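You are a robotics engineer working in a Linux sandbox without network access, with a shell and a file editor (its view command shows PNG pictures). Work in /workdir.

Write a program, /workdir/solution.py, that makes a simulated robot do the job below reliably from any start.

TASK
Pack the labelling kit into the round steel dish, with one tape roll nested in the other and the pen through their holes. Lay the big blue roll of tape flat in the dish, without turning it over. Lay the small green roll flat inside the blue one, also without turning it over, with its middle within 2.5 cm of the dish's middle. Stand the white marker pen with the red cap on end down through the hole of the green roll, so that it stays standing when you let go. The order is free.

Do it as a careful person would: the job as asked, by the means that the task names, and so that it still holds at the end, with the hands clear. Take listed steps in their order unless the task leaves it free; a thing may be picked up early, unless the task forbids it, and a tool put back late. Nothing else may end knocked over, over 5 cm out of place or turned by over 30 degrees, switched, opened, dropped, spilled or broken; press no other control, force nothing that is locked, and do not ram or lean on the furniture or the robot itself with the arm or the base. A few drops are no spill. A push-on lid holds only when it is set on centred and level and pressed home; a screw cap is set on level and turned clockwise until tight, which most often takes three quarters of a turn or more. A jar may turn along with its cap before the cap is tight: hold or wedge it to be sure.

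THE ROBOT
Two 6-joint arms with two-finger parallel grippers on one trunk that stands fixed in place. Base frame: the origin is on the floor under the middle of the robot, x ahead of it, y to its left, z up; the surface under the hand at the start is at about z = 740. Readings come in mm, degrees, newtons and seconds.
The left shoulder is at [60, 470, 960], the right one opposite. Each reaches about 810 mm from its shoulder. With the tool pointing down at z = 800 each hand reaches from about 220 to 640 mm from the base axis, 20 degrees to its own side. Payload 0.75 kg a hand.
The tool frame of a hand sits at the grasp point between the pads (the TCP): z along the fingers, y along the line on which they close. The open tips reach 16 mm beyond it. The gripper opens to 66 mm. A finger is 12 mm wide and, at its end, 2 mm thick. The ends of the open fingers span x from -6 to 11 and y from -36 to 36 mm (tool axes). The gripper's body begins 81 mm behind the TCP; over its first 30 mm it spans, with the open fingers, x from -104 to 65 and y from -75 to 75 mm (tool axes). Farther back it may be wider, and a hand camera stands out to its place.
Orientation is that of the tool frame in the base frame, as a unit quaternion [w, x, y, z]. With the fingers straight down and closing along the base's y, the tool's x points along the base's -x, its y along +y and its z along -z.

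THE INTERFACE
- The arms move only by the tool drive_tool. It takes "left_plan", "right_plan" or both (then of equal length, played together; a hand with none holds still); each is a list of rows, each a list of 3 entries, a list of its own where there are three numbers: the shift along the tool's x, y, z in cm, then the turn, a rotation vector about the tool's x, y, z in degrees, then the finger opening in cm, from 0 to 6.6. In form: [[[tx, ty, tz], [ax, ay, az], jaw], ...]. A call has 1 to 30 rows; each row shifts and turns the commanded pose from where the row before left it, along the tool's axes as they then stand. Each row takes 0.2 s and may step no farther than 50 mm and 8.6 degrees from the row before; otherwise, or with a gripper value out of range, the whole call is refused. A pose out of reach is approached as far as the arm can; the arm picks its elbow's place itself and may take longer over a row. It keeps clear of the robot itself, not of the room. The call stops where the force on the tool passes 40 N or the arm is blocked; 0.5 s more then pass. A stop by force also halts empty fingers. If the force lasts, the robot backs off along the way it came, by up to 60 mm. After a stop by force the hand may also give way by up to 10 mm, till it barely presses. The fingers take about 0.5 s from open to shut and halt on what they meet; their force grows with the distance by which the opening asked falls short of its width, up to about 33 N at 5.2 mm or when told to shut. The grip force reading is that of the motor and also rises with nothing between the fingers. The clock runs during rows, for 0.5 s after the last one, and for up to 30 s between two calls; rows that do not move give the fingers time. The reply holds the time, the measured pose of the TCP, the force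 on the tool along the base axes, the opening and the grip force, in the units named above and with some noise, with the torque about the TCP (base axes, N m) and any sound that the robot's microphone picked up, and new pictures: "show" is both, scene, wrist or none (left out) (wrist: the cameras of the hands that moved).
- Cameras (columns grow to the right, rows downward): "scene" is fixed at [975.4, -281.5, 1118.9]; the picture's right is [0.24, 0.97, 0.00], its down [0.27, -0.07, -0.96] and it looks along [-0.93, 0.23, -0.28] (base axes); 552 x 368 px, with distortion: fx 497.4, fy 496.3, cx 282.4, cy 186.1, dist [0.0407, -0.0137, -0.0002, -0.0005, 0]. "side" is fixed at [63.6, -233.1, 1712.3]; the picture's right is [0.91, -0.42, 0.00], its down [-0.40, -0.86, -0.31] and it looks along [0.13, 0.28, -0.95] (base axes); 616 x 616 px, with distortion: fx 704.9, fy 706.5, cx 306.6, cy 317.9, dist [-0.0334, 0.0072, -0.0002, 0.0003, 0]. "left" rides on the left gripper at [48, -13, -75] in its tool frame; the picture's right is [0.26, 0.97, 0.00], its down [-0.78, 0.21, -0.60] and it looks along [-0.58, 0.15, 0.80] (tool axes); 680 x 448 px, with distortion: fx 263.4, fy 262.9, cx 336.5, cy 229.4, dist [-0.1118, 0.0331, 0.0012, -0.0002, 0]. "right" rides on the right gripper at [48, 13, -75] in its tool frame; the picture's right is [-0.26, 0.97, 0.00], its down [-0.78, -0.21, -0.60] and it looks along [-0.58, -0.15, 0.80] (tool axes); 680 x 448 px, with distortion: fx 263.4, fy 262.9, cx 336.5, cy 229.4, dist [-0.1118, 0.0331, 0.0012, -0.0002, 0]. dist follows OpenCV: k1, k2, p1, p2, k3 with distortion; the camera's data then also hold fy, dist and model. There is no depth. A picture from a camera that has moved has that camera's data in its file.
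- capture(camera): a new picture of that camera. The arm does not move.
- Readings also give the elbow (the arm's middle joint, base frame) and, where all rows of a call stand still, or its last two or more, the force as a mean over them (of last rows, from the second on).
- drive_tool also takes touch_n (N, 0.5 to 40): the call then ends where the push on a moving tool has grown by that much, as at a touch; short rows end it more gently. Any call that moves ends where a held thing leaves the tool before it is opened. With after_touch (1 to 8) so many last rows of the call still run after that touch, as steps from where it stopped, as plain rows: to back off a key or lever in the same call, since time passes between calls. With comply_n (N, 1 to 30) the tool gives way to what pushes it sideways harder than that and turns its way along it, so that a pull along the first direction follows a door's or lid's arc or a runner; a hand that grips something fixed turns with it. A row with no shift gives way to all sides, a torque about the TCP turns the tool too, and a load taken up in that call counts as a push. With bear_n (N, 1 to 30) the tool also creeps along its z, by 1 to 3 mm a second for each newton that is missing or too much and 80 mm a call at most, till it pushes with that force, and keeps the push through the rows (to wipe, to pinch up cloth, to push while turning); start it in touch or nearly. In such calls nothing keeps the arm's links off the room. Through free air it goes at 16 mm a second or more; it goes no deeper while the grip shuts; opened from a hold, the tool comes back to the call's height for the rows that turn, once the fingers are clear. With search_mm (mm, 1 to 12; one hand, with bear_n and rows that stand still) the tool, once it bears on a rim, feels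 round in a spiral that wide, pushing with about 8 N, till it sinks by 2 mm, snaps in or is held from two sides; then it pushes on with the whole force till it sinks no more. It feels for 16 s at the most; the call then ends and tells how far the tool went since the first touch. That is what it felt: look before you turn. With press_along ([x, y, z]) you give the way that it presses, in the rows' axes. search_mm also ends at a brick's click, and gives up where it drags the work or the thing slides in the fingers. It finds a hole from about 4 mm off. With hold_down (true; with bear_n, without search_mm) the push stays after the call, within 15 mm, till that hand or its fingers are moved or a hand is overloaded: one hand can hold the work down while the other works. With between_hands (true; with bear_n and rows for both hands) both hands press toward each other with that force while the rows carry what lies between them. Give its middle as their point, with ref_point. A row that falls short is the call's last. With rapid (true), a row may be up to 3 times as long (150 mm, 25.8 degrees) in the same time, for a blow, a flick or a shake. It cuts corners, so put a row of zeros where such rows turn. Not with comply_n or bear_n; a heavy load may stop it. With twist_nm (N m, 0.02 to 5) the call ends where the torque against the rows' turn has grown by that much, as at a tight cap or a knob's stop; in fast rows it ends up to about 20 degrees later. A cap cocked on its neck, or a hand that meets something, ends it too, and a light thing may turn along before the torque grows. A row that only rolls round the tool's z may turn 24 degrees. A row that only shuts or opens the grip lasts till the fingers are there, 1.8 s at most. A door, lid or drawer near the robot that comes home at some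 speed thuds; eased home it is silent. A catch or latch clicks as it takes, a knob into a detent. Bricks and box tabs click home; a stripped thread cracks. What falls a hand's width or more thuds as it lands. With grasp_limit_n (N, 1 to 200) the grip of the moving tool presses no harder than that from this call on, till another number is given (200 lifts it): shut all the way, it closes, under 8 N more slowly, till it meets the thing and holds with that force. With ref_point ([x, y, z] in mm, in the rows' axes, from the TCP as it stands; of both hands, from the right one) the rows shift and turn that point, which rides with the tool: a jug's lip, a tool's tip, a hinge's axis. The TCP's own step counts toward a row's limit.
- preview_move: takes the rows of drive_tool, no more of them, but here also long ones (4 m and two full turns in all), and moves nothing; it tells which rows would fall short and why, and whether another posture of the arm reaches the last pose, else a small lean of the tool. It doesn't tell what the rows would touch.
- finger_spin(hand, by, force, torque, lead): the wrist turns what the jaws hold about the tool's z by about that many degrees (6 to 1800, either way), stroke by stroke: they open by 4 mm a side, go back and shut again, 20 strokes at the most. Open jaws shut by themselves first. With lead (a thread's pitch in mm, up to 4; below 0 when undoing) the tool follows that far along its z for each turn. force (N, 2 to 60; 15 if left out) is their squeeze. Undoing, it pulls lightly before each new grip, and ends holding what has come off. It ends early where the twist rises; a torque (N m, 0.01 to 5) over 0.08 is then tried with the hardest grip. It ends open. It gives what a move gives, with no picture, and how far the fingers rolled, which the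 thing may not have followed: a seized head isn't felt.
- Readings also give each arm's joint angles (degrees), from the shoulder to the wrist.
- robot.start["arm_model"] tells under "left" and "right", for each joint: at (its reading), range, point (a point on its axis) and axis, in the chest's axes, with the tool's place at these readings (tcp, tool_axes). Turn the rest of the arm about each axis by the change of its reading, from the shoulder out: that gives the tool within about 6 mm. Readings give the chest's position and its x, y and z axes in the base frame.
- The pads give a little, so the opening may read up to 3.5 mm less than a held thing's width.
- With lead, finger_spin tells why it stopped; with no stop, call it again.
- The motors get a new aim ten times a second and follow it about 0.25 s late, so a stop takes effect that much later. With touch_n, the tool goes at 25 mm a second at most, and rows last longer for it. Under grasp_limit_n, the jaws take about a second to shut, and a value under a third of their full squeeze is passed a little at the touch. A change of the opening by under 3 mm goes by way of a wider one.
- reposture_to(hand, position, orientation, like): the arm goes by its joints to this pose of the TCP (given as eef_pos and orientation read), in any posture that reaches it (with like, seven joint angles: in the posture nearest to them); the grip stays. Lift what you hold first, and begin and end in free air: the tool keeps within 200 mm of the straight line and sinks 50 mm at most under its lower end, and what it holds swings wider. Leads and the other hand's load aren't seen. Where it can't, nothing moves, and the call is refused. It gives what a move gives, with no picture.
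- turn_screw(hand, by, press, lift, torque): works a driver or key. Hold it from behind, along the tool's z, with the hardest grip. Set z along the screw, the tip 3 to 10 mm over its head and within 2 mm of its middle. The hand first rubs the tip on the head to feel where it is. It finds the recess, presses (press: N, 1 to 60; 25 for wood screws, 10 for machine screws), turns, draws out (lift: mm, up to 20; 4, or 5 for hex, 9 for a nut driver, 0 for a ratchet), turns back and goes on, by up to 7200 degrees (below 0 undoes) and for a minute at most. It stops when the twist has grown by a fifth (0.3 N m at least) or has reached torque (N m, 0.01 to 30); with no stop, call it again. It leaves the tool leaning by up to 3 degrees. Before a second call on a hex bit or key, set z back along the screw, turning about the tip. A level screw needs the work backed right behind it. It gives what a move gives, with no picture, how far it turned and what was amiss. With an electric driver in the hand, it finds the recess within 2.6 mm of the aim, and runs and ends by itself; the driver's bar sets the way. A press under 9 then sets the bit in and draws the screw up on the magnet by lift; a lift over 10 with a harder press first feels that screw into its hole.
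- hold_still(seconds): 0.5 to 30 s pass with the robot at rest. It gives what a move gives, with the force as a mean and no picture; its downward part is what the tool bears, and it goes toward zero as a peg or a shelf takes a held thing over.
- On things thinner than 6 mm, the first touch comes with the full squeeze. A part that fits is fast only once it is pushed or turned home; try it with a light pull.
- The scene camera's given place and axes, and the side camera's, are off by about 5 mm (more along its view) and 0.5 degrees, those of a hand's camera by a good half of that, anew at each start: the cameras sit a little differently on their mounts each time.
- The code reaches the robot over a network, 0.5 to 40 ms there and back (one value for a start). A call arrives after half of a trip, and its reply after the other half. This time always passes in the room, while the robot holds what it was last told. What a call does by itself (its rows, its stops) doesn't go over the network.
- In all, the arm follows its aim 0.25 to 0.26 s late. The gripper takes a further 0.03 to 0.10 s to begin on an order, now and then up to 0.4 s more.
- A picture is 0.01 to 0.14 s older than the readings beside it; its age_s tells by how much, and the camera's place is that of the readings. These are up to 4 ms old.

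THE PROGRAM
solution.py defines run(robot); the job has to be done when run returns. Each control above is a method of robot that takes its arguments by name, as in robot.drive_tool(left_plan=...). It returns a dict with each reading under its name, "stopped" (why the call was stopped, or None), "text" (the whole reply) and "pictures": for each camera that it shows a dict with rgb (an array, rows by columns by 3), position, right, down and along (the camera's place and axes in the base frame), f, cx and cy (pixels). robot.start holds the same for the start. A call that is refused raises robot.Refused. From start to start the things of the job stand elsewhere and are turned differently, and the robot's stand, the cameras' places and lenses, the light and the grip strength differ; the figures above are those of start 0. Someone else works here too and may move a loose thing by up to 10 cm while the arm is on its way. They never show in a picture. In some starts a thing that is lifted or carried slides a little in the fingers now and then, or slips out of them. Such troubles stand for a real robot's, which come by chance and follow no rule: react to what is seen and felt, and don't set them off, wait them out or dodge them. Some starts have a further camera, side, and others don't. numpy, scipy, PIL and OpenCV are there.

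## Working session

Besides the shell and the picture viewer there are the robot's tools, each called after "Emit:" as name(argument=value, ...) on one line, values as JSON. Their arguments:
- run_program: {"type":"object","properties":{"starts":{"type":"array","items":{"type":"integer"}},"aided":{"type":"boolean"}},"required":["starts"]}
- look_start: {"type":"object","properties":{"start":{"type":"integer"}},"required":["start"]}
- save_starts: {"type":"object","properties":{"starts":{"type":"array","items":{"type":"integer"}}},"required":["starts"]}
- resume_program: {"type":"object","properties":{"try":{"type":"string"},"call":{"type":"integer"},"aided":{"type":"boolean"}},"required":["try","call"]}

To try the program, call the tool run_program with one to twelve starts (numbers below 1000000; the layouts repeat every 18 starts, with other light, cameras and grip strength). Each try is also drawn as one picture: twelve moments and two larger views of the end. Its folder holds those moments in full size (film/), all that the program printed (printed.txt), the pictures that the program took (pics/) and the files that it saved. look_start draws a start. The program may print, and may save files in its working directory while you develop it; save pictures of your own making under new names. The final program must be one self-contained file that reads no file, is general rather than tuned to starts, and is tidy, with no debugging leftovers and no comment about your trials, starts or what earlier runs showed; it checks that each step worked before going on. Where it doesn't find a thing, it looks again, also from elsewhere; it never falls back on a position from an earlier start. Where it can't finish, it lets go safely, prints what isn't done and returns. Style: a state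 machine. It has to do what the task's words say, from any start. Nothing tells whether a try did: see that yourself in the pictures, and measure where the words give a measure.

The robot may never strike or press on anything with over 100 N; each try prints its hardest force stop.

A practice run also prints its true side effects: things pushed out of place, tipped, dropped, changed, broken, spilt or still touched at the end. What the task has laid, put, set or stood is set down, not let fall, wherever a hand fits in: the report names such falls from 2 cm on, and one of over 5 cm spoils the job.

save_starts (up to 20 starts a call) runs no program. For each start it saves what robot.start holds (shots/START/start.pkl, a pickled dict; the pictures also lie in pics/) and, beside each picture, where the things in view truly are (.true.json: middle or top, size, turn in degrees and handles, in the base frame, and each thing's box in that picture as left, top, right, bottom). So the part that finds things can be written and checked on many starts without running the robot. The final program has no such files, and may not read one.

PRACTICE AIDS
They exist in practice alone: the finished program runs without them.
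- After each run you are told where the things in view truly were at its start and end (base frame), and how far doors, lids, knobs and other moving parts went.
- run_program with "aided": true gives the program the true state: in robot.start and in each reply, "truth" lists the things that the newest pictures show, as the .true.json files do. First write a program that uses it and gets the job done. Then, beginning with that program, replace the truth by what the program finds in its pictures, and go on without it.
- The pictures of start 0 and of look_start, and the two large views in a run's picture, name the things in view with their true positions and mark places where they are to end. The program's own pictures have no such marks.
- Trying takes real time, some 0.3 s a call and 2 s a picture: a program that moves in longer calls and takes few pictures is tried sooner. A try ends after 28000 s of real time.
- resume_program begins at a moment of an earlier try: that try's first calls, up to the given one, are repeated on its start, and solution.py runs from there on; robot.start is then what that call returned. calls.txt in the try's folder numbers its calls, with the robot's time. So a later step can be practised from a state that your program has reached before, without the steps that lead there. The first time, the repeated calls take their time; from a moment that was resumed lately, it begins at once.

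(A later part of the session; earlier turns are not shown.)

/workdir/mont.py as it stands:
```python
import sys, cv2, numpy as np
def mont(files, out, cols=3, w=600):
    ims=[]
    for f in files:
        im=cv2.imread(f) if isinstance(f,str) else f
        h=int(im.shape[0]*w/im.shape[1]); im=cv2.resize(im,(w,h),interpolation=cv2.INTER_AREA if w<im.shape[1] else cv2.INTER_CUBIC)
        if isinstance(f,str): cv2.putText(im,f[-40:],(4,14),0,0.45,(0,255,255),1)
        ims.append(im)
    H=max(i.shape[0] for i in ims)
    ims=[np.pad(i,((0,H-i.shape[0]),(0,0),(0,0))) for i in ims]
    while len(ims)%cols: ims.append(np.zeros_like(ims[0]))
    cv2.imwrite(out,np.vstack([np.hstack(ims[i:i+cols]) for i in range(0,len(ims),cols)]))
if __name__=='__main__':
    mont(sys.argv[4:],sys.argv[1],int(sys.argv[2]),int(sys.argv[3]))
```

View /workdir/v/a.png

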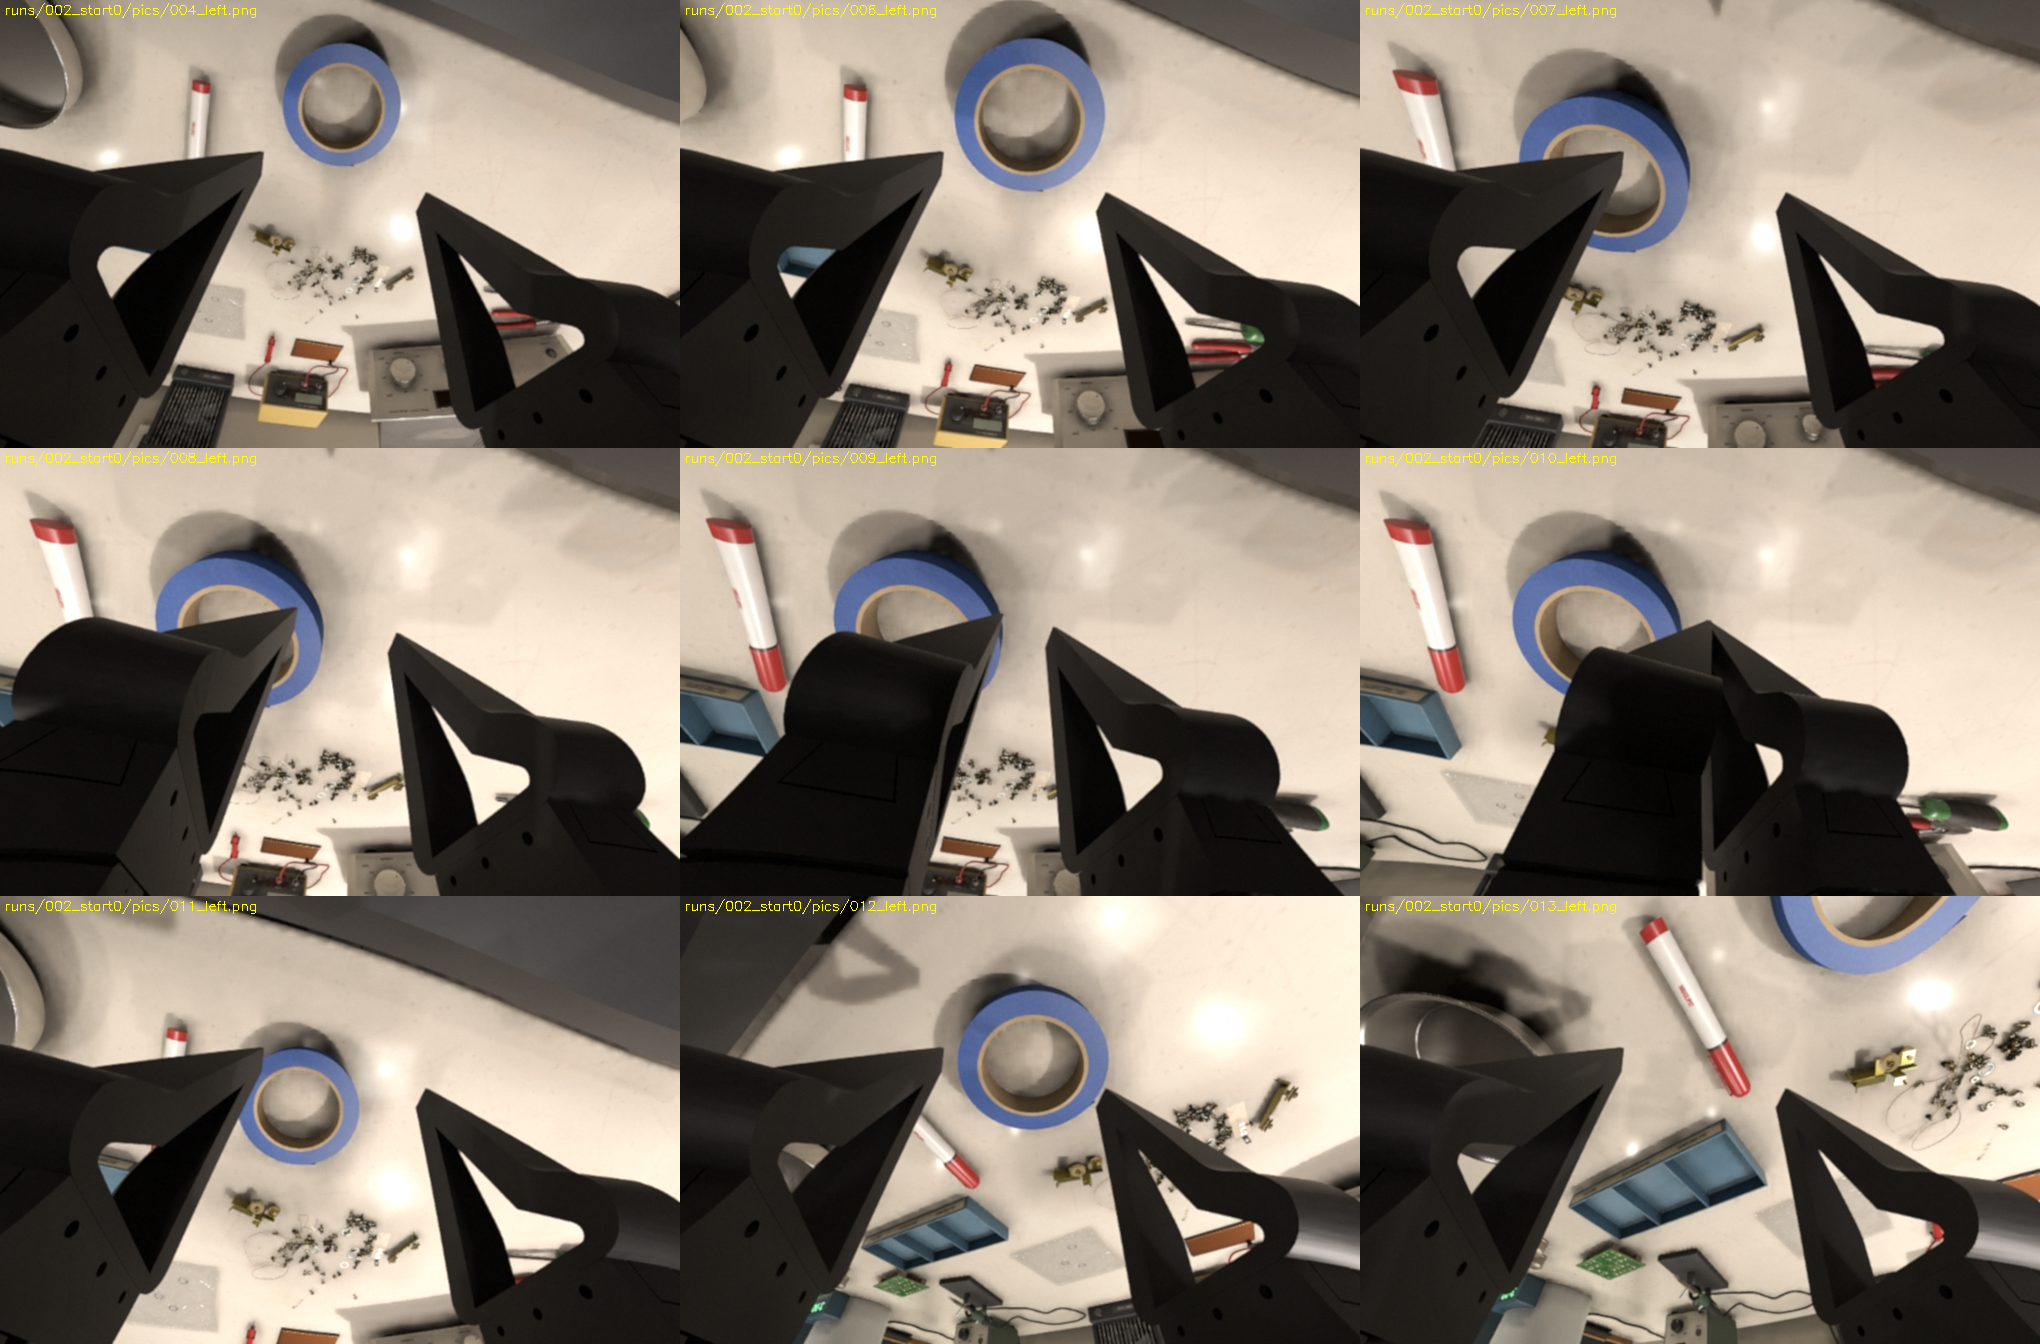

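View /workdir/v/b.png

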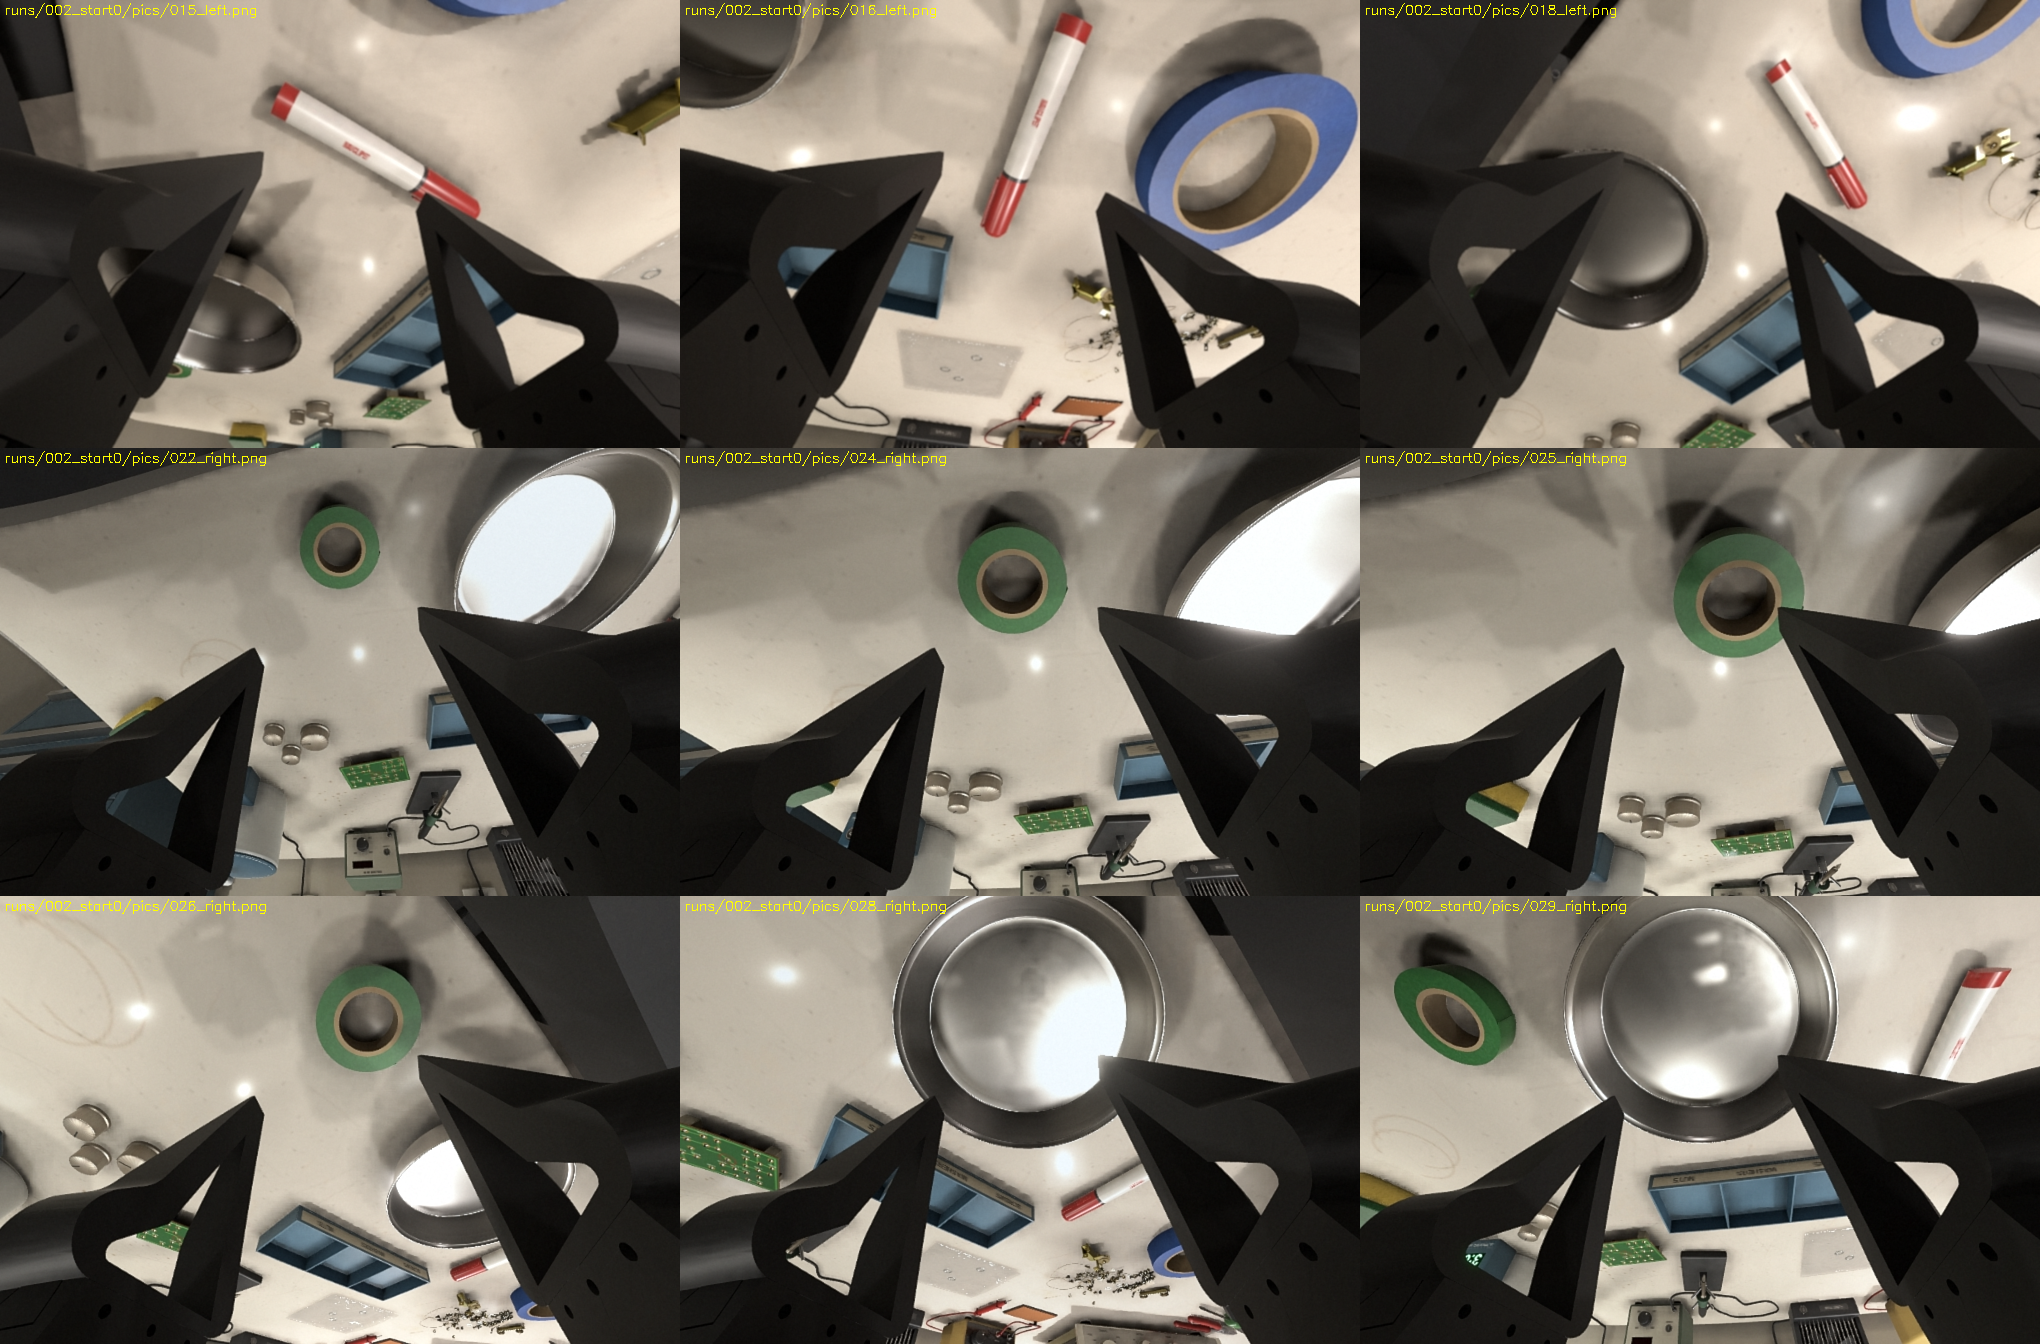

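```bash
cd /workdir; python3 -c "
import cv2, numpy as np
from mont import mont
d='runs/002_start0/pics/'
a=cv2.imread(d+'006_left.png')[20:200,260:440]
b=cv2.imread(d+'024_right.png')[50:200,260:410]
c=cv2.imread(d+'016_left.png')[0:250,240:490]
e=cv2.imread(d+'015_left.png')[50:300,250:500]
f=cv2.imread(d+'029_scene.png')[220:340,220:340]
g=cv2.imread(d+'010_left.png')[120:270,270:420]
mont([a,b,c,e,f,g],'v/a.png',3,600)
"
```

```text
(no output)
```

View /workdir/v/a.png

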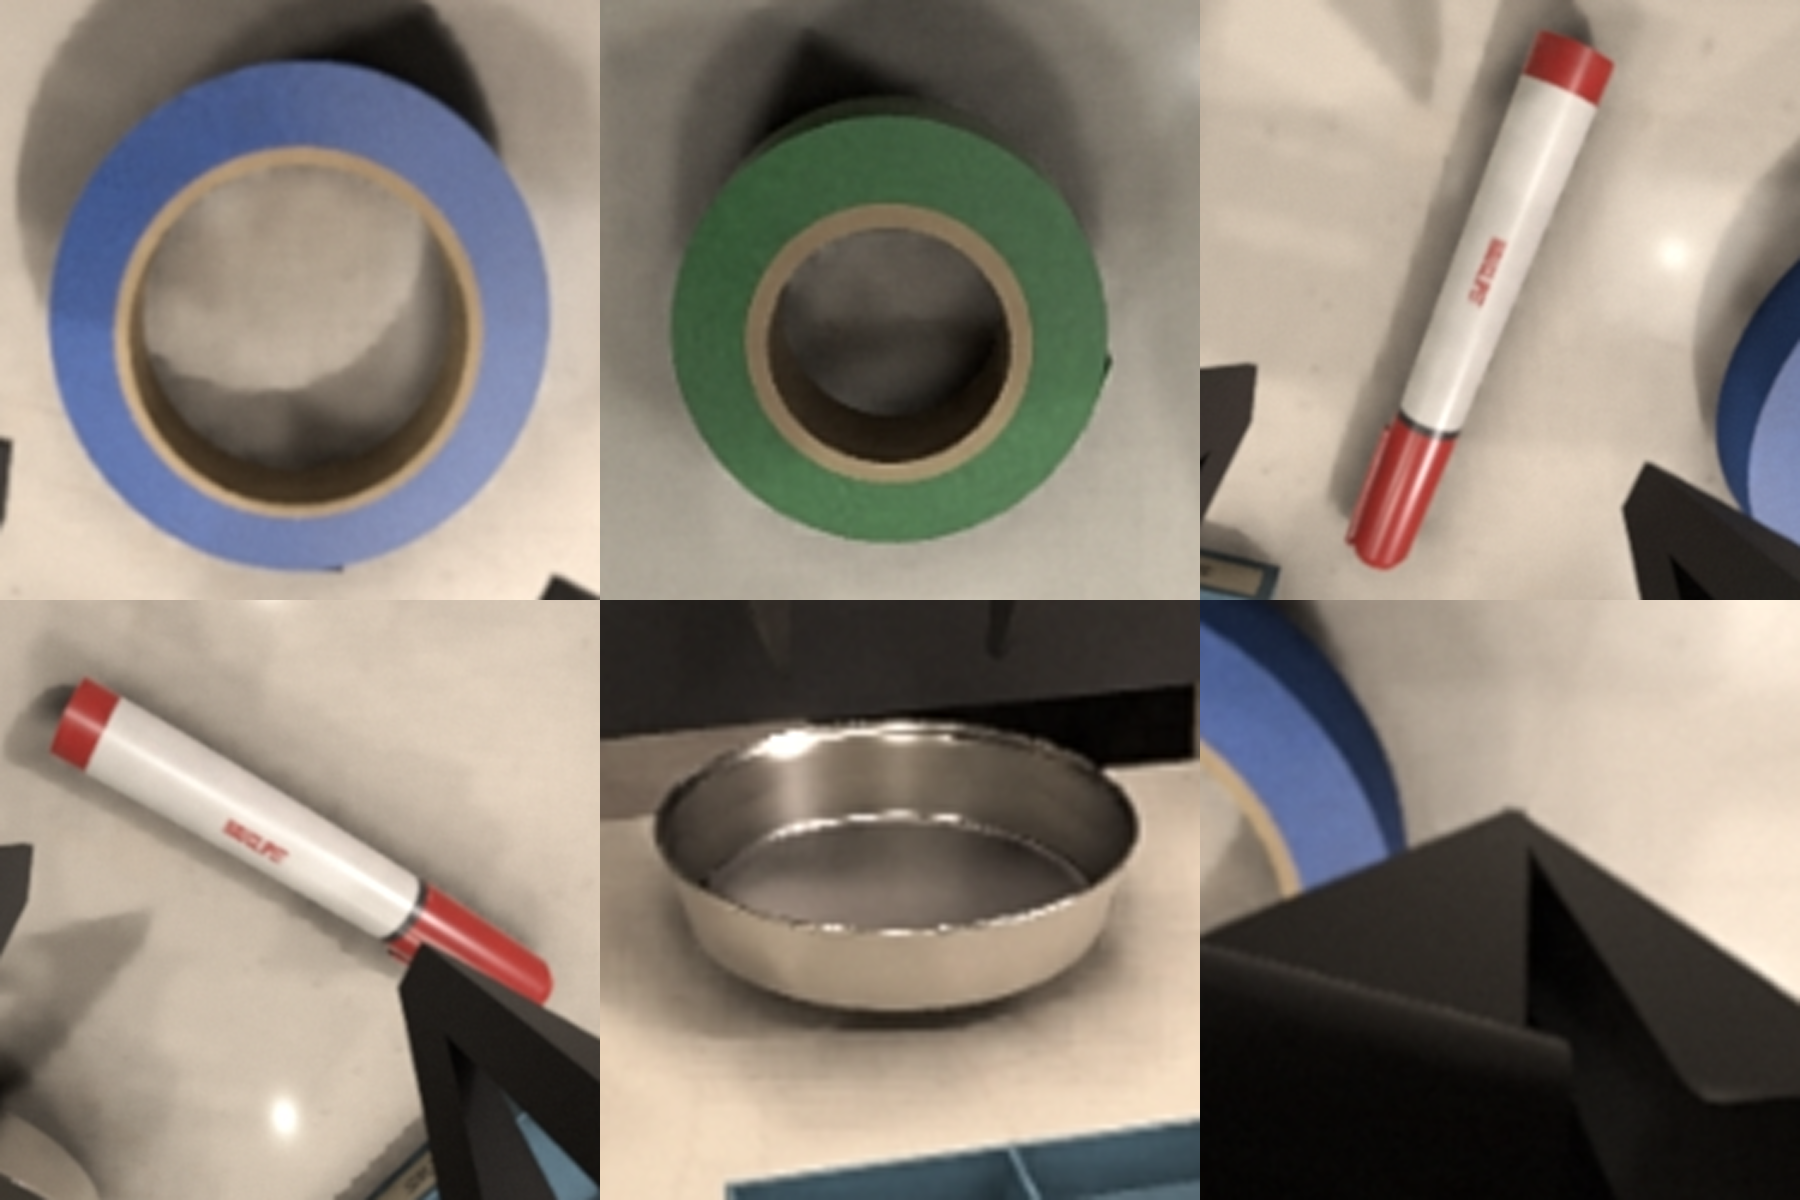

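```bash
mkdir -p /workdir/dev; cd /workdir/dev; cat > vis0.py <<'E'
import numpy as np, cv2, pickle, json
from scipy.spatial.transform import Rotation as Rot
from scipy.optimize import least_squares
def unit(v): return v/np.linalg.norm(v,axis=-1,keepdims=True)
def rot(v): return cv2.Rodrigues(np.asarray(v,float))[0]
def qR(q): return Rot.from_quat([q[1],q[2],q[3],q[0]]).as_matrix()
class View:
    def __init__(s,pic):
        s.rgb=pic['rgb'].astype(np.float32); s.p=np.array(pic['position'],float)
        R=np.column_stack([pic['right'],pic['down'],pic['along']]); u,_,vt=np.linalg.svd(R); s.R=u@vt
        s.f=np.array([pic['f'],pic.get('fy',pic['f'])]); s.c=np.array([pic['cx'],pic['cy']]); s.d=np.array(pic['dist'],float)
    def proj(s,X,p=None,R=None):
        Y=(X-(s.p if p is None else p))@(s.R if R is None else R)
        x,y=Y[...,0]/Y[...,2],Y[...,1]/Y[...,2]; r2=x*x+y*y; k1,k2,p1,p2,k3=s.d
        g=1+r2*(k1+r2*(k2+r2*k3))
        return np.stack([x*g+2*p1*x*y+p2*(r2+2*x*x),y*g+p1*(r2+2*y*y)+2*p2*x*y],-1)*s.f+s.c
    def rays(s,uv):
        K=np.array([[s.f[0],0,s.c[0]],[0,s.f[1],s.c[1]],[0,0,1]])
        n=cv2.undistortPointsIter(np.array(uv,float).reshape(-1,1,2),K,s.d,None,None,(3,40,1e-6)).reshape(-1,2)
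        return unit(np.c_[n,np.ones(len(n))])@s.R.T
    def sample(s,uv):
        uv=uv.astype(np.float32)
        return cv2.remap(s.rgb,uv[...,0],uv[...,1],cv2.INTER_LINEAR,borderMode=cv2.BORDER_CONSTANT,borderValue=0)
def score(c,kind):
    r,g,b=c[...,0],c[...,1],c[...,2]; t=r+g+b+20
    if kind=='blue': return (b-r)/t/0.06
    if kind=='green': return (g-np.maximum(r,b))/t/0.04
    if kind=='red': return (r-np.maximum(g,b))/t/0.18
def circle(c,r,n=90,ax=np.array([0,0,1.])):
    a=np.arange(n)*2*np.pi/n; e1=unit(np.cross(ax,[0.3,0.9,0.1])); e2=np.cross(ax,e1)
    rad=np.cos(a)[:,None]*e1+np.sin(a)[:,None]*e2
    return c+r*rad,rad,np.cross(ax,rad)
def search(v,uv,nrm,kind,rng):
    t=np.arange(-rng-2.5,rng+2.6,0.5)
    I=v.sample(uv[:,None]+t[None,:,None]*nrm[:,None])
    g=np.linalg.norm(I[:,7:-3]-I[:,3:-7],axis=-1); tt=t[5:-5]
    if kind:
        s=score(I,kind); ok=(s[:,:-10]>1)&(s[:,10:]<0.7)&(I[:,10:].sum(-1)>120)
    else: ok=g>10
    k=np.argmax(g*ok,1); i=np.arange(len(uv)); good=ok[i,k]&(k>0)&(k<len(tt)-1)&(g[i,k]>12)
    k=np.clip(k,1,len(tt)-2); a,b,c=g[i,k-1],g[i,k],g[i,k+1]
    good&=(b>=a)&(b>=c)
    off=tt[k]+0.25*(a-c)/np.minimum(a-2*b+c,-1e-6)
    h,w=v.rgb.shape[:2]; q=uv+off[:,None]*nrm
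    good&=(q[:,0]>3)&(q[:,1]>3)&(q[:,0]<w-4)&(q[:,1]<h-4)
    return q,good
def normals(v,X,tan,out):
    uv=v.proj(X); t=unit(v.proj(X+tan*0.1)-uv); n=np.stack([t[:,1],-t[:,0]],1)
    sg=np.sign(((v.proj(X+out*0.1)-uv)*n).sum(1)); return uv,n*sg[:,None]
E
cat > an1.py <<'E'
from vis0 import *
import sys
D=pickle.load(open('../runs/002_start0/log.pkl','rb'))
# per-picture ring pose in camera + free core radius
for i,l in enumerate(D['log']):
    r=l['r']; h=l['h']
    if h not in r.get('pictures',{}): continue
    T={t['name']:t for t in r['truth']}
    for name,kind,Ro,Rc,H in(('masking tape','blue',56,41,25),('insulating tape','green',31,20.2,19)):
        if name not in T: continue
        v=View(r['pictures'][h]); c=np.array(T[name]['centre']); c[2]=740+H
        m=(score(v.rgb,kind)>1).astype(np.uint8); n,lab,st,cen=cv2.connectedComponentsWithStats(m)
        uv=v.proj(c)
        cand=[k for k in range(1,n) if st[k,4]>1500 and np.linalg.norm(cen[k]-uv)<60]
        if not cand: continue
        k=cand[0]; cc=st[k,:2]+st[k,2:4]/2; d=v.rays(cc)[0]; c0=v.p+d*(c[2]-v.p[2])/d[2]
        x=np.r_[c0,0,0,Rc]
        def pts(x):
            ax=rot([x[3],x[4],0])[:,2]
            A,rad,tan=circle(x[:3],Ro,120,ax); B,_,_=circle(x[:3],x[5],120,ax)
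            return np.r_[A,B],np.r_[tan,tan],np.r_[rad,-rad],np.r_[((v.p-A)*rad).sum(1)<0,np.ones(120,bool)]
        for rng in (14,10,6,3,2):
            X,tan,out,vis=pts(x); uv,nr=normals(v,X,tan,out); q,g=search(v,uv,nr,kind,rng); g&=vis
            def f(x):
                return np.r_[((v.proj(pts(x)[0][g])-q[g])*nr[g]).sum(1),x[3:5]/(0.02 if rng>6 else 1),(x[5]-Rc)/(0.1 if rng>6 else 10)]
            s=least_squares(f,x,loss='soft_l1',f_scale=0.3,x_scale=[1,1,1,.01,.01,1]); x=s.x
        ax=rot([x[3],x[4],0])[:,2]
        w=np.degrees(np.cross(ax,[0,0,1]))
        tcp=np.array(r[h+'_eef_pos']); W=rot(np.radians(w))
        print(i,h,kind,g.sum(),'rms %.2f'%np.median(np.abs(s.fun)),'Rc %.2f'%x[5],'w',w[:2].round(1),'raw err',(x[:3]-c).round(1),'corr err',(tcp+W@(x[:3]-tcp)-c).round(1),'dist %.0f'%np.linalg.norm(x[:3]-v.p),r[h+'_joint angles'])
E
python3 an1.py
```

```text
3 left blue 227 rms 0.08 Rc 41.31 w [-0.8 -0.1] raw err [ 1.3  5.2 -5.5] corr err [ 1.7  2.4 -5.6] dist 269 [52.7, 0.1, 0.0, 111.7, 0.2, 68.4, 52.4]
4 left blue 226 rms 0.06 Rc 41.21 w [-0.7 -0.1] raw err [ 1.5  4.7 -5.4] corr err [ 1.7  3.1 -5.5] dist 209 [52.6, 5.1, 0.0, 118.7, 0.3, 54.9, 52.4]
5 left blue 142 rms 0.07 Rc 41.26 w [-0.5 -0.1] raw err [-4.7  5.  -6.1] corr err [-4.5  4.3 -5.5] dist 183 [47.1, 6.6, 0.0, 129.4, 0.6, 42.8, 46.5]
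6 left blue 110 rms 0.06 Rc 41.23 w [-0.5 -0. ] raw err [ 0.6  2.7 -6.2] corr err [ 0.7  2.  -5.6] dist 187 [47.1, 6.7, 0.0, 129.4, 0.6, 42.8, 46.5]
8 left blue 115 rms 0.05 Rc 41.31 w [-0.7 -0.2] raw err [ 0.2  2.8 -5.7] corr err [ 0.5  1.9 -4.7] dist 186 [47.1, 6.7, 0.0, 129.6, 0.3, 42.6, 46.7]
9 left blue 188 rms 0.07 Rc 41.38 w [-0.5 -0.1] raw err [ 0.2  2.6 -6. ] corr err [ 0.3  1.3 -5.8] dist 244 [46.0, 9.3, 0.0, 110.5, 11.7, 70.4, 41.0]
10 left blue 206 rms 0.06 Rc 41.30 w [-0.9 -0.2] raw err [ 3.6  2.3 -5.4] corr err [ 3.9  0.6 -5.1] dist 200 [49.7, 9.9, 0.0, 116.9, 0.4, 52.2, 0.2]
13 left blue 173 rms 0.08 Rc 41.18 w [-0.6 -0. ] raw err [ 4.3  4.7 -4. ] corr err [ 4.4  4.1 -5.3] dist 202 [55.4, 38.2, 0.0, 78.6, 0.1, 62.8, 55.2]
18 right green 205 rms 0.06 Rc 20.39 w [-1.5 -2.7] raw err [-4.   2.7 -1.7] corr err [ 3.  -1.1 -2. ] dist 223 [45.9, -7.5, 0.0, 130.5, -0.2, 56.8, 45.8]
19 right green 204 rms 0.06 Rc 20.39 w [-1.2 -2.1] raw err [ 0.5 -0.7 -1.6] corr err [ 3.3 -2.3 -1.6] dist 157 [46.3, 2.8, 0.0, 135.7, -0.2, 41.2, 46.3]
20 right green 187 rms 0.07 Rc 20.39 w [-0.9 -1.7] raw err [ 4.2 -2.  -1.5] corr err [ 5.6 -2.7 -1.8] dist 130 [42.9, 5.9, 0.0, 140.5, -0.2, 33.4, 43.1]
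21 right green 207 rms 0.07 Rc 20.39 w [-1.  -1.6] raw err [-0.1  3.7 -1.8] corr err [ 2.2  2.2 -2.4] dist 165 [43.4, 3.5, 0.0, 132.5, -0.2, 45.8, -6.5]
23 right green 187 rms 0.06 Rc 20.46 w [-0.9 -2.4] raw err [-11.1   1.   -2.2] corr err [-7.2 -0.5 -1.7] dist 235 [57.6, 22.4, 0.0, 101.5, -0.3, 56.6, 57.3]
```

```bash
cd /workdir/dev; cat > kin0.py <<'E'
import numpy as np, cv2, pickle
from scipy.spatial.transform import Rotation as Rot
UP=np.array([0,0,1.])
def unit(v): return v/np.linalg.norm(v,axis=-1,keepdims=True)
def rot(v): return cv2.Rodrigues(np.asarray(v,float))[0]
def rvec(R): return Rot.from_matrix(R).as_rotvec()
def qR(q): return Rot.from_quat([q[1],q[2],q[3],q[0]]).as_matrix()
def rx(a): return rot([np.radians(a),0,0])
def ry(a): return rot([0,np.radians(a),0])
def rz(a): return rot([0,0,np.radians(a)])
def hand_axes(head,tilt=0): return rz(head)@np.diag([-1.,1,-1])@ry(-tilt)
C=np.array([[0,0,1.],[0,1,0],[-1,0,0]])
class Kin:
    def __init__(s,start,h):
        m=start['arm_model'][h]; P=np.array(m['point'])
        s.sh=np.array(start['chest position'])+P[1]
        s.l1,s.l2,s.l3=np.linalg.norm(P[3]-P[1]),np.linalg.norm(P[5]-P[3]),np.linalg.norm(m['tcp']-P[5])
        s.off=np.degrees(np.arccos((P[3]-P[1])[2]/s.l1))*np.sign((P[3]-P[1])[0])-m['at'][1]
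        s.sg=m['axis'][0][2]; s.rng=np.array(m['range'])[[0,1,3,4,5,6]]
    def fk(s,q):
        A=rz(s.sg*q[0]); F=A@ry(q[1]+q[2]-90); R=F@rx(s.sg*q[3])@ry(q[4])@rx(s.sg*q[5])@C
        return s.sh+s.l1*(A@ry(q[1]+s.off))[:,2]+s.l2*F[:,0]+s.l3*R[:,2],R
    def ik(s,p,R,near=None):
        w=p-s.l3*R[:,2]-s.sh; d=np.linalg.norm(w)
        if d>=s.l1+s.l2: return None
        q1=np.degrees(np.arctan2(w[1],w[0]))
        a=np.degrees(np.arccos(w[2]/d)-np.arccos((s.l1**2+d*d-s.l2**2)/(2*s.l1*d)))
        b=180-np.degrees(np.arccos((s.l1**2+s.l2**2-d*d)/(2*s.l1*s.l2)))
        M=(rz(q1)@ry(a+b-90)).T@R@C.T
        q5,q6,q7=np.degrees([np.arctan2(M[1,0],-M[2,0]),np.arccos(np.clip(M[0,0],-1,1)),np.arctan2(M[0,1],M[0,2])])
        wrap=lambda x:(x+180)%360-180
        S=[np.array([s.sg*q1,a-s.off,b+s.off,wrap(s.sg*q5+k),q6*(1-k/90),wrap(s.sg*q7+k)]) for k in(0,180)]
        near=np.zeros(6) if near is None else near
        return min(S,key=lambda q:np.abs(q-near)[[3,5]].sum() if near.any() else abs(q[3]))
    def margin(s,q): return -99 if q is None else min((q-s.rng[:,0]).min(),(s.rng[:,1]-q).min())
LOG=[]
class Arm:
    def __init__(s,robot,h):
        s.robot,s.h=robot,h; s.k=Kin(robot.start,h); s.read(robot.start); s.cp,s.cR=s.p,s.R; s.jaw=66
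    def read(s,r):
        s.r=r; s.p=np.array(r[s.h+'_eef_pos']); s.R=qR(r[s.h+'_orientation']); s.q=np.array(r[s.h+'_joint angles'])[[0,1,3,4,5,6]]
    def go(s,p=None,R=None,jaw=None,step=25,still=0,tag='',show=None,**kw):
        p=s.cp if p is None else np.array(p,float); R=s.cR if R is None else R; s.jaw=s.jaw if jaw is None else jaw
        q0=s.k.ik(s.cp,s.cR,s.q); q1=s.k.ik(p,R,q0 if np.linalg.norm(rvec(R.T@s.cR))<0.6 else None)
        if s.k.margin(q1)<3: print('unreachable',tag,p); return None
        n=int(max(1,np.ceil(np.linalg.norm(p-s.cp)/step),np.ceil(np.abs(q1-q0).sum()/14),np.ceil(np.degrees(np.linalg.norm(rvec(R.T@s.cR)))/6)))
        poses=[(s.cp+(p-s.cp)*i/n,s.k.fk(q0+(q1-q0)*i/n)[1]) for i in range(n+1)]
        rows=[[list(a[1].T@(b[0]-a[0])/10),list(np.degrees(rvec(a[1].T@b[1]))),s.jaw/10] for a,b in zip(poses,poses[1:])]+[[[0,0,0],[0,0,0],s.jaw/10]]*still
        while rows:
            k=dict(kw)
            if show and len(rows)<=30: k['show']=show
            r=s.robot.drive_tool(**{s.h+'_plan':rows[:30]},**k); rows=rows[30:]
            s.read(r); s.cp,s.cR=p,R
            if r['stopped'] or 'out of reach' in r['text']:
                print('   !!',r['stopped'],[l for l in r['text'].split('\n') if 'reach' in l]); s.cp,s.cR=s.p,s.R; break
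        qm=s.k.ik(s.p,s.R,s.q)
        print(len(LOG),tag,s.h[0],'t',r['time_s'],'cmd',p.round(1),'err',(s.p-p).round(1),'qerr',(qm-q1).round(2),'F',r[s.h+'_wrist_force'],'o',r[s.h+'_opening'],'q',s.q.round())
        LOG.append(dict(h=s.h,p=p,R=R,r=r,tag=tag,qc=q1,qm=qm))
        return r
E
cat > ex2.py <<'E'
def run(robot):
    np.set_printoptions(suppress=True,linewidth=200)
    T={t['name']:t for t in robot.start['truth']}
    L,Rr=Arm(robot,'left'),Arm(robot,'right')
    for a in (L,Rr): print(a.k.off,a.k.l1,a.k.l2,a.k.l3,a.k.ik(a.p,a.R),a.q,a.k.fk(a.q)[0]-a.p)
    d=np.array(T['steel parts dish']['centre'])
    L.go([300,350,1000],hand_axes(0))
    P=np.array([d[0],d[1]-30,860.]); R=hand_axes(45,15)
    Rr.go(P,R,tag='arrive')
    for i in range(3): Rr.go(still=4,tag='wait')
    def settle(P,R,n=5):
        for i in range(n):
            Rr.go(Rr.cp+(P-Rr.p),R@Rr.R.T@Rr.cR,tag='corr'); print('      miss',(Rr.p-P).round(1),np.degrees(rvec(Rr.R@R.T)).round(1))
    settle(P,R)
    for dv in ([0,0,3],[3,0,0],[-3,3,-3]):
        P=P+dv; print('target step',dv); settle(P,R)
    for dv in ([0,0,-2],)*5+([0,0,2],)*8+([1.5,1.5,0],)*6+([-1.5,-1.5,0],)*8+([-1.5,1.5,0],)*6+([1.5,-1.5,0],)*8:
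        Rr.go(Rr.cp+dv,tag='ramp')
    Rr.go([d[0],d[1],800],R,jaw=0,tag='down')
    Rr.go([d[0],d[1],750],R,tag='touch',touch_n=4,step=3)
    Rr.go(still=3,tag='wait')
    Rr.go(Rr.cp-[0,0,5],tag='push');Rr.go(Rr.cp-[0,0,5],tag='push',show='both')
    Rr.go([d[0],d[1],900],R,jaw=66,tag='up',show='both')
    pickle.dump(dict(start=robot.start,log=LOG),open('log.pkl','wb'))
E
cat kin0.py ex2.py > ../solution.py
```

```text
(no output)
```

Emit:
run_program(starts=[9], aided=true)

```text
start 9: the program ran to its end; ended at 63 s after 72 calls; force stops 0; side effects: none; picture: runs/003_start9/film.png
truly, at the start (base frame, mm): masking tape middle [281.0, 284.0, 752.0], turned -152.0 degrees; steel parts dish middle [338.0, -79.0, 761.0], turned -94.0 degrees; insulating tape middle [342.0, -303.0, 749.0], turned 32.0 degrees; parts dish top [338.0, -79.0, 754.0], turned -94.0 degrees; marker pen middle [372.0, 121.0, 749.0], turned 107.0 degrees; pulled tuning knob middle [480.0, -350.0, 749.0], turned -90.0 degrees; pulled tone knob middle [465.0, -405.0, 749.0], turned -10.0 degrees; pulled tone knob middle [515.0, -395.0, 749.0], turned -50.0 degrees; tuner circuit board middle [580.0, -275.0, 749.0], turned -82.0 degrees; sorting tray middle [478.0, -85.0, 750.0], turned -90.0 degrees; dial cord pulley middle [447.0, 165.0, 756.0], turned to 0.0 degrees (shut 0.0, open 360.0); three pulley bracket middle [455.0, 162.0, 753.0], turned -90.0 degrees; dial cord pulley middle [456.0, 167.0, 747.0], turned to -0.0 degrees (shut 0.0, open 360.0); dial cord pulley middle [457.0, 183.0, 744.0], turned to -0.0 degrees (shut 0.0, open 360.0); sponge middle [420.0, -570.0, 756.0]; snapped dial cord middle [497.0, 204.0, 751.0]
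truly, at the end (base frame, mm): masking tape middle [281.0, 284.0, 752.0], turned -152.0 degrees; steel parts dish middle [338.0, -79.0, 761.0], turned -94.0 degrees; insulating tape middle [342.0, -303.0, 749.0], turned 32.0 degrees; parts dish top [338.0, -79.0, 754.0], turned -94.0 degrees; marker pen middle [372.0, 121.0, 749.0], turned 107.0 degrees; sorting tray middle [478.0, -85.0, 750.0], turned -90.0 degrees; dial cord pulley middle [447.0, 165.0, 756.0], turned to 0.0 degrees (shut 0.0, open 360.0); three pulley bracket middle [455.0, 162.0, 753.0], turned -90.0 degrees; 7 mm pan head screw middle [442.0, 277.0, 742.0], turned -39.0 degrees; 7 mm pan head screw middle [448.0, 278.0, 742.0], turned -36.0 degrees; dial cord pulley middle [456.0, 167.0, 747.0], turned to -0.0 degrees (shut 0.0, open 360.0); two pulley bracket middle [480.0, 360.0, 746.0], turned -90.0 degrees; dial pointer carriage middle [488.0, 329.0, 747.0], turned -86.0 degrees; dial cord pulley middle [457.0, 183.0, 744.0], turned to -0.0 degrees (shut 0.0, open 360.0); 7 mm pan head screw middle [477.0, 245.0, 742.0], turned 147.0 degrees; 7 mm pan head screw middle [485.0, 262.0, 742.0], turned 1.0 degrees
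truly, parts that move: dial cord pulley turns from 0 (shut) to 360 (open) degrees: 0 at the start, 0 to 0 on the way, 0 at the end; dial cord pulley turns from 0 (shut) to 360 (open) degrees: -0 at the start, -0 to -0 on the way, -0 at the end; dial cord pulley turns from 0 (shut) to 360 (open) degrees: -0 at the start, -0 to -0 on the way, -0 at the end
.  13.]
58 ramp r t 50.6 cmd [ 324.5 -103.7  860. ] err [-1.4 -2.  -8.7] qerr [ 0.11  1.07  0.05 -0.36  0.06  0.55] F [5.2, 8.8, -3.5] o 66.1 q [ 55.  21. 105.  -4.  42.  13.]
59 ramp r t 51.4 cmd [ 326.  -105.2  860. ] err [-1.7 -1.3 -8.8] qerr [ 0.24  1.18 -0.1  -0.53  0.19  0.68] F [4.1, 8.4, -4.0] o 66.1 q [ 55.  21. 105.  -4.  42.  13.]
60 ramp r t 52.1 cmd [ 327.5 -106.7  860. ] err [-1.3 -1.2 -8.4] qerr [ 0.2   1.18 -0.19 -0.5   0.26  0.46] F [4.3, 8.2, -3.4] o 66.1 q [ 55.  21. 105.  -4.  42.  12.]
61 ramp r t 52.9 cmd [ 329.  -108.2  860. ] err [-1.5 -0.9 -8.6] qerr [ 0.25  1.22 -0.21 -0.53  0.24  0.53] F [4.4, 8.5, -3.7] o 66.1 q [ 55.  21. 105.  -4.  42.  12.]
62 ramp r t 53.6 cmd [ 330.5 -109.7  860. ] err [-0.8 -1.  -8.4] qerr [ 0.17  1.25 -0.31 -0.53  0.31  0.6 ] F [7.9, 11.9, -3.5] o 66.1 q [ 54.  21. 105.  -4.  42.  12.]
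63 ramp r t 54.4 cmd [ 332.  -111.2  860. ] err [-0.9 -0.8 -8.4] qerr [ 0.15  1.24 -0.28 -0.39  0.23  0.49] F [8.4, 12.4, -3.0] o 66.1 q [ 54.  21. 105.  -4.  42.  11.]
64 ramp r t 55.1 cmd [ 333.5 -112.7  860. ] err [-0.6 -0.5 -8.4] qerr [ 0.15  1.3  -0.39 -0.4   0.27  0.49] F [8.6, 12.8, -2.8] o 66.1 q [ 54.  20. 105.  -3.  42.  11.]
65 ramp r t 55.9 cmd [ 335.  -114.2  860. ] err [-0.8 -0.2 -8.7] qerr [ 0.19  1.35 -0.39 -0.4   0.22  0.38] F [8.6, 12.0, -3.0] o 66.1 q [ 53.  20. 105.  -3.  42.  10.]
66 down r t 57.0 cmd [338. -79. 800.] err [ 0.7 -4.   2.4] qerr [-0.38 -0.57  0.38  0.22  0.53 -0.74] F [-7.5, -13.0, 3.8] o 0.0 q [ 55.  30. 101.  -5.  35.  14.]
   !! stopped in row 4 (right hand): the force on the tool changed by as much as was asked; the commanded pose now lies on the row's line, as far along as the tool got []
67 touch r t 58.4 cmd [338. -79. 750.] err [ 0.4 -3.9 43.1] qerr [-0.13 -5.82 -0.04  0.34  6.64 -0.82] F [-1.6, -3.8, -2.2] o 0.0 q [ 56.  31. 101.  -6.  34.  15.]
68 wait r t 59.8 cmd [338.4 -82.9 793.1] err [0.  0.  0.2] qerr [-0.03  0.01 -0.09  0.15  0.17 -0.15] F [-4.5, -7.5, -2.9] o 0.0 q [ 56.  31. 101.  -6.  34.  15.]
69 push r t 60.5 cmd [338.4 -82.9 788.1] err [0.5 1.1 5.5] qerr [ 0.03 -0.62 -0.16  0.04  0.52 -0.19] F [-4.2, -7.3, 3.1] o 0.0 q [ 56.  31. 101.  -6.  34.  15.]
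70 push r t 61.3 cmd [338.4 -82.9 783.1] err [1.3 2.3 8. ] qerr [ 0.01 -0.86 -0.27  0.16  0.55 -0.21] F [-4.8, -8.0, 4.5] o 0.0 q [ 56.  31. 101.  -6.  34.  15.]
71 up r t 62.8 cmd [338. -79. 900.] err [ -1.1  -1.1 -11.9] qerr [ 0.1   1.37  0.11 -0.23 -0.2   0.41] F [-1.2, -3.0, -8.7] o 66.1 q [56. 21. 96. -4. 50. 13.]
```

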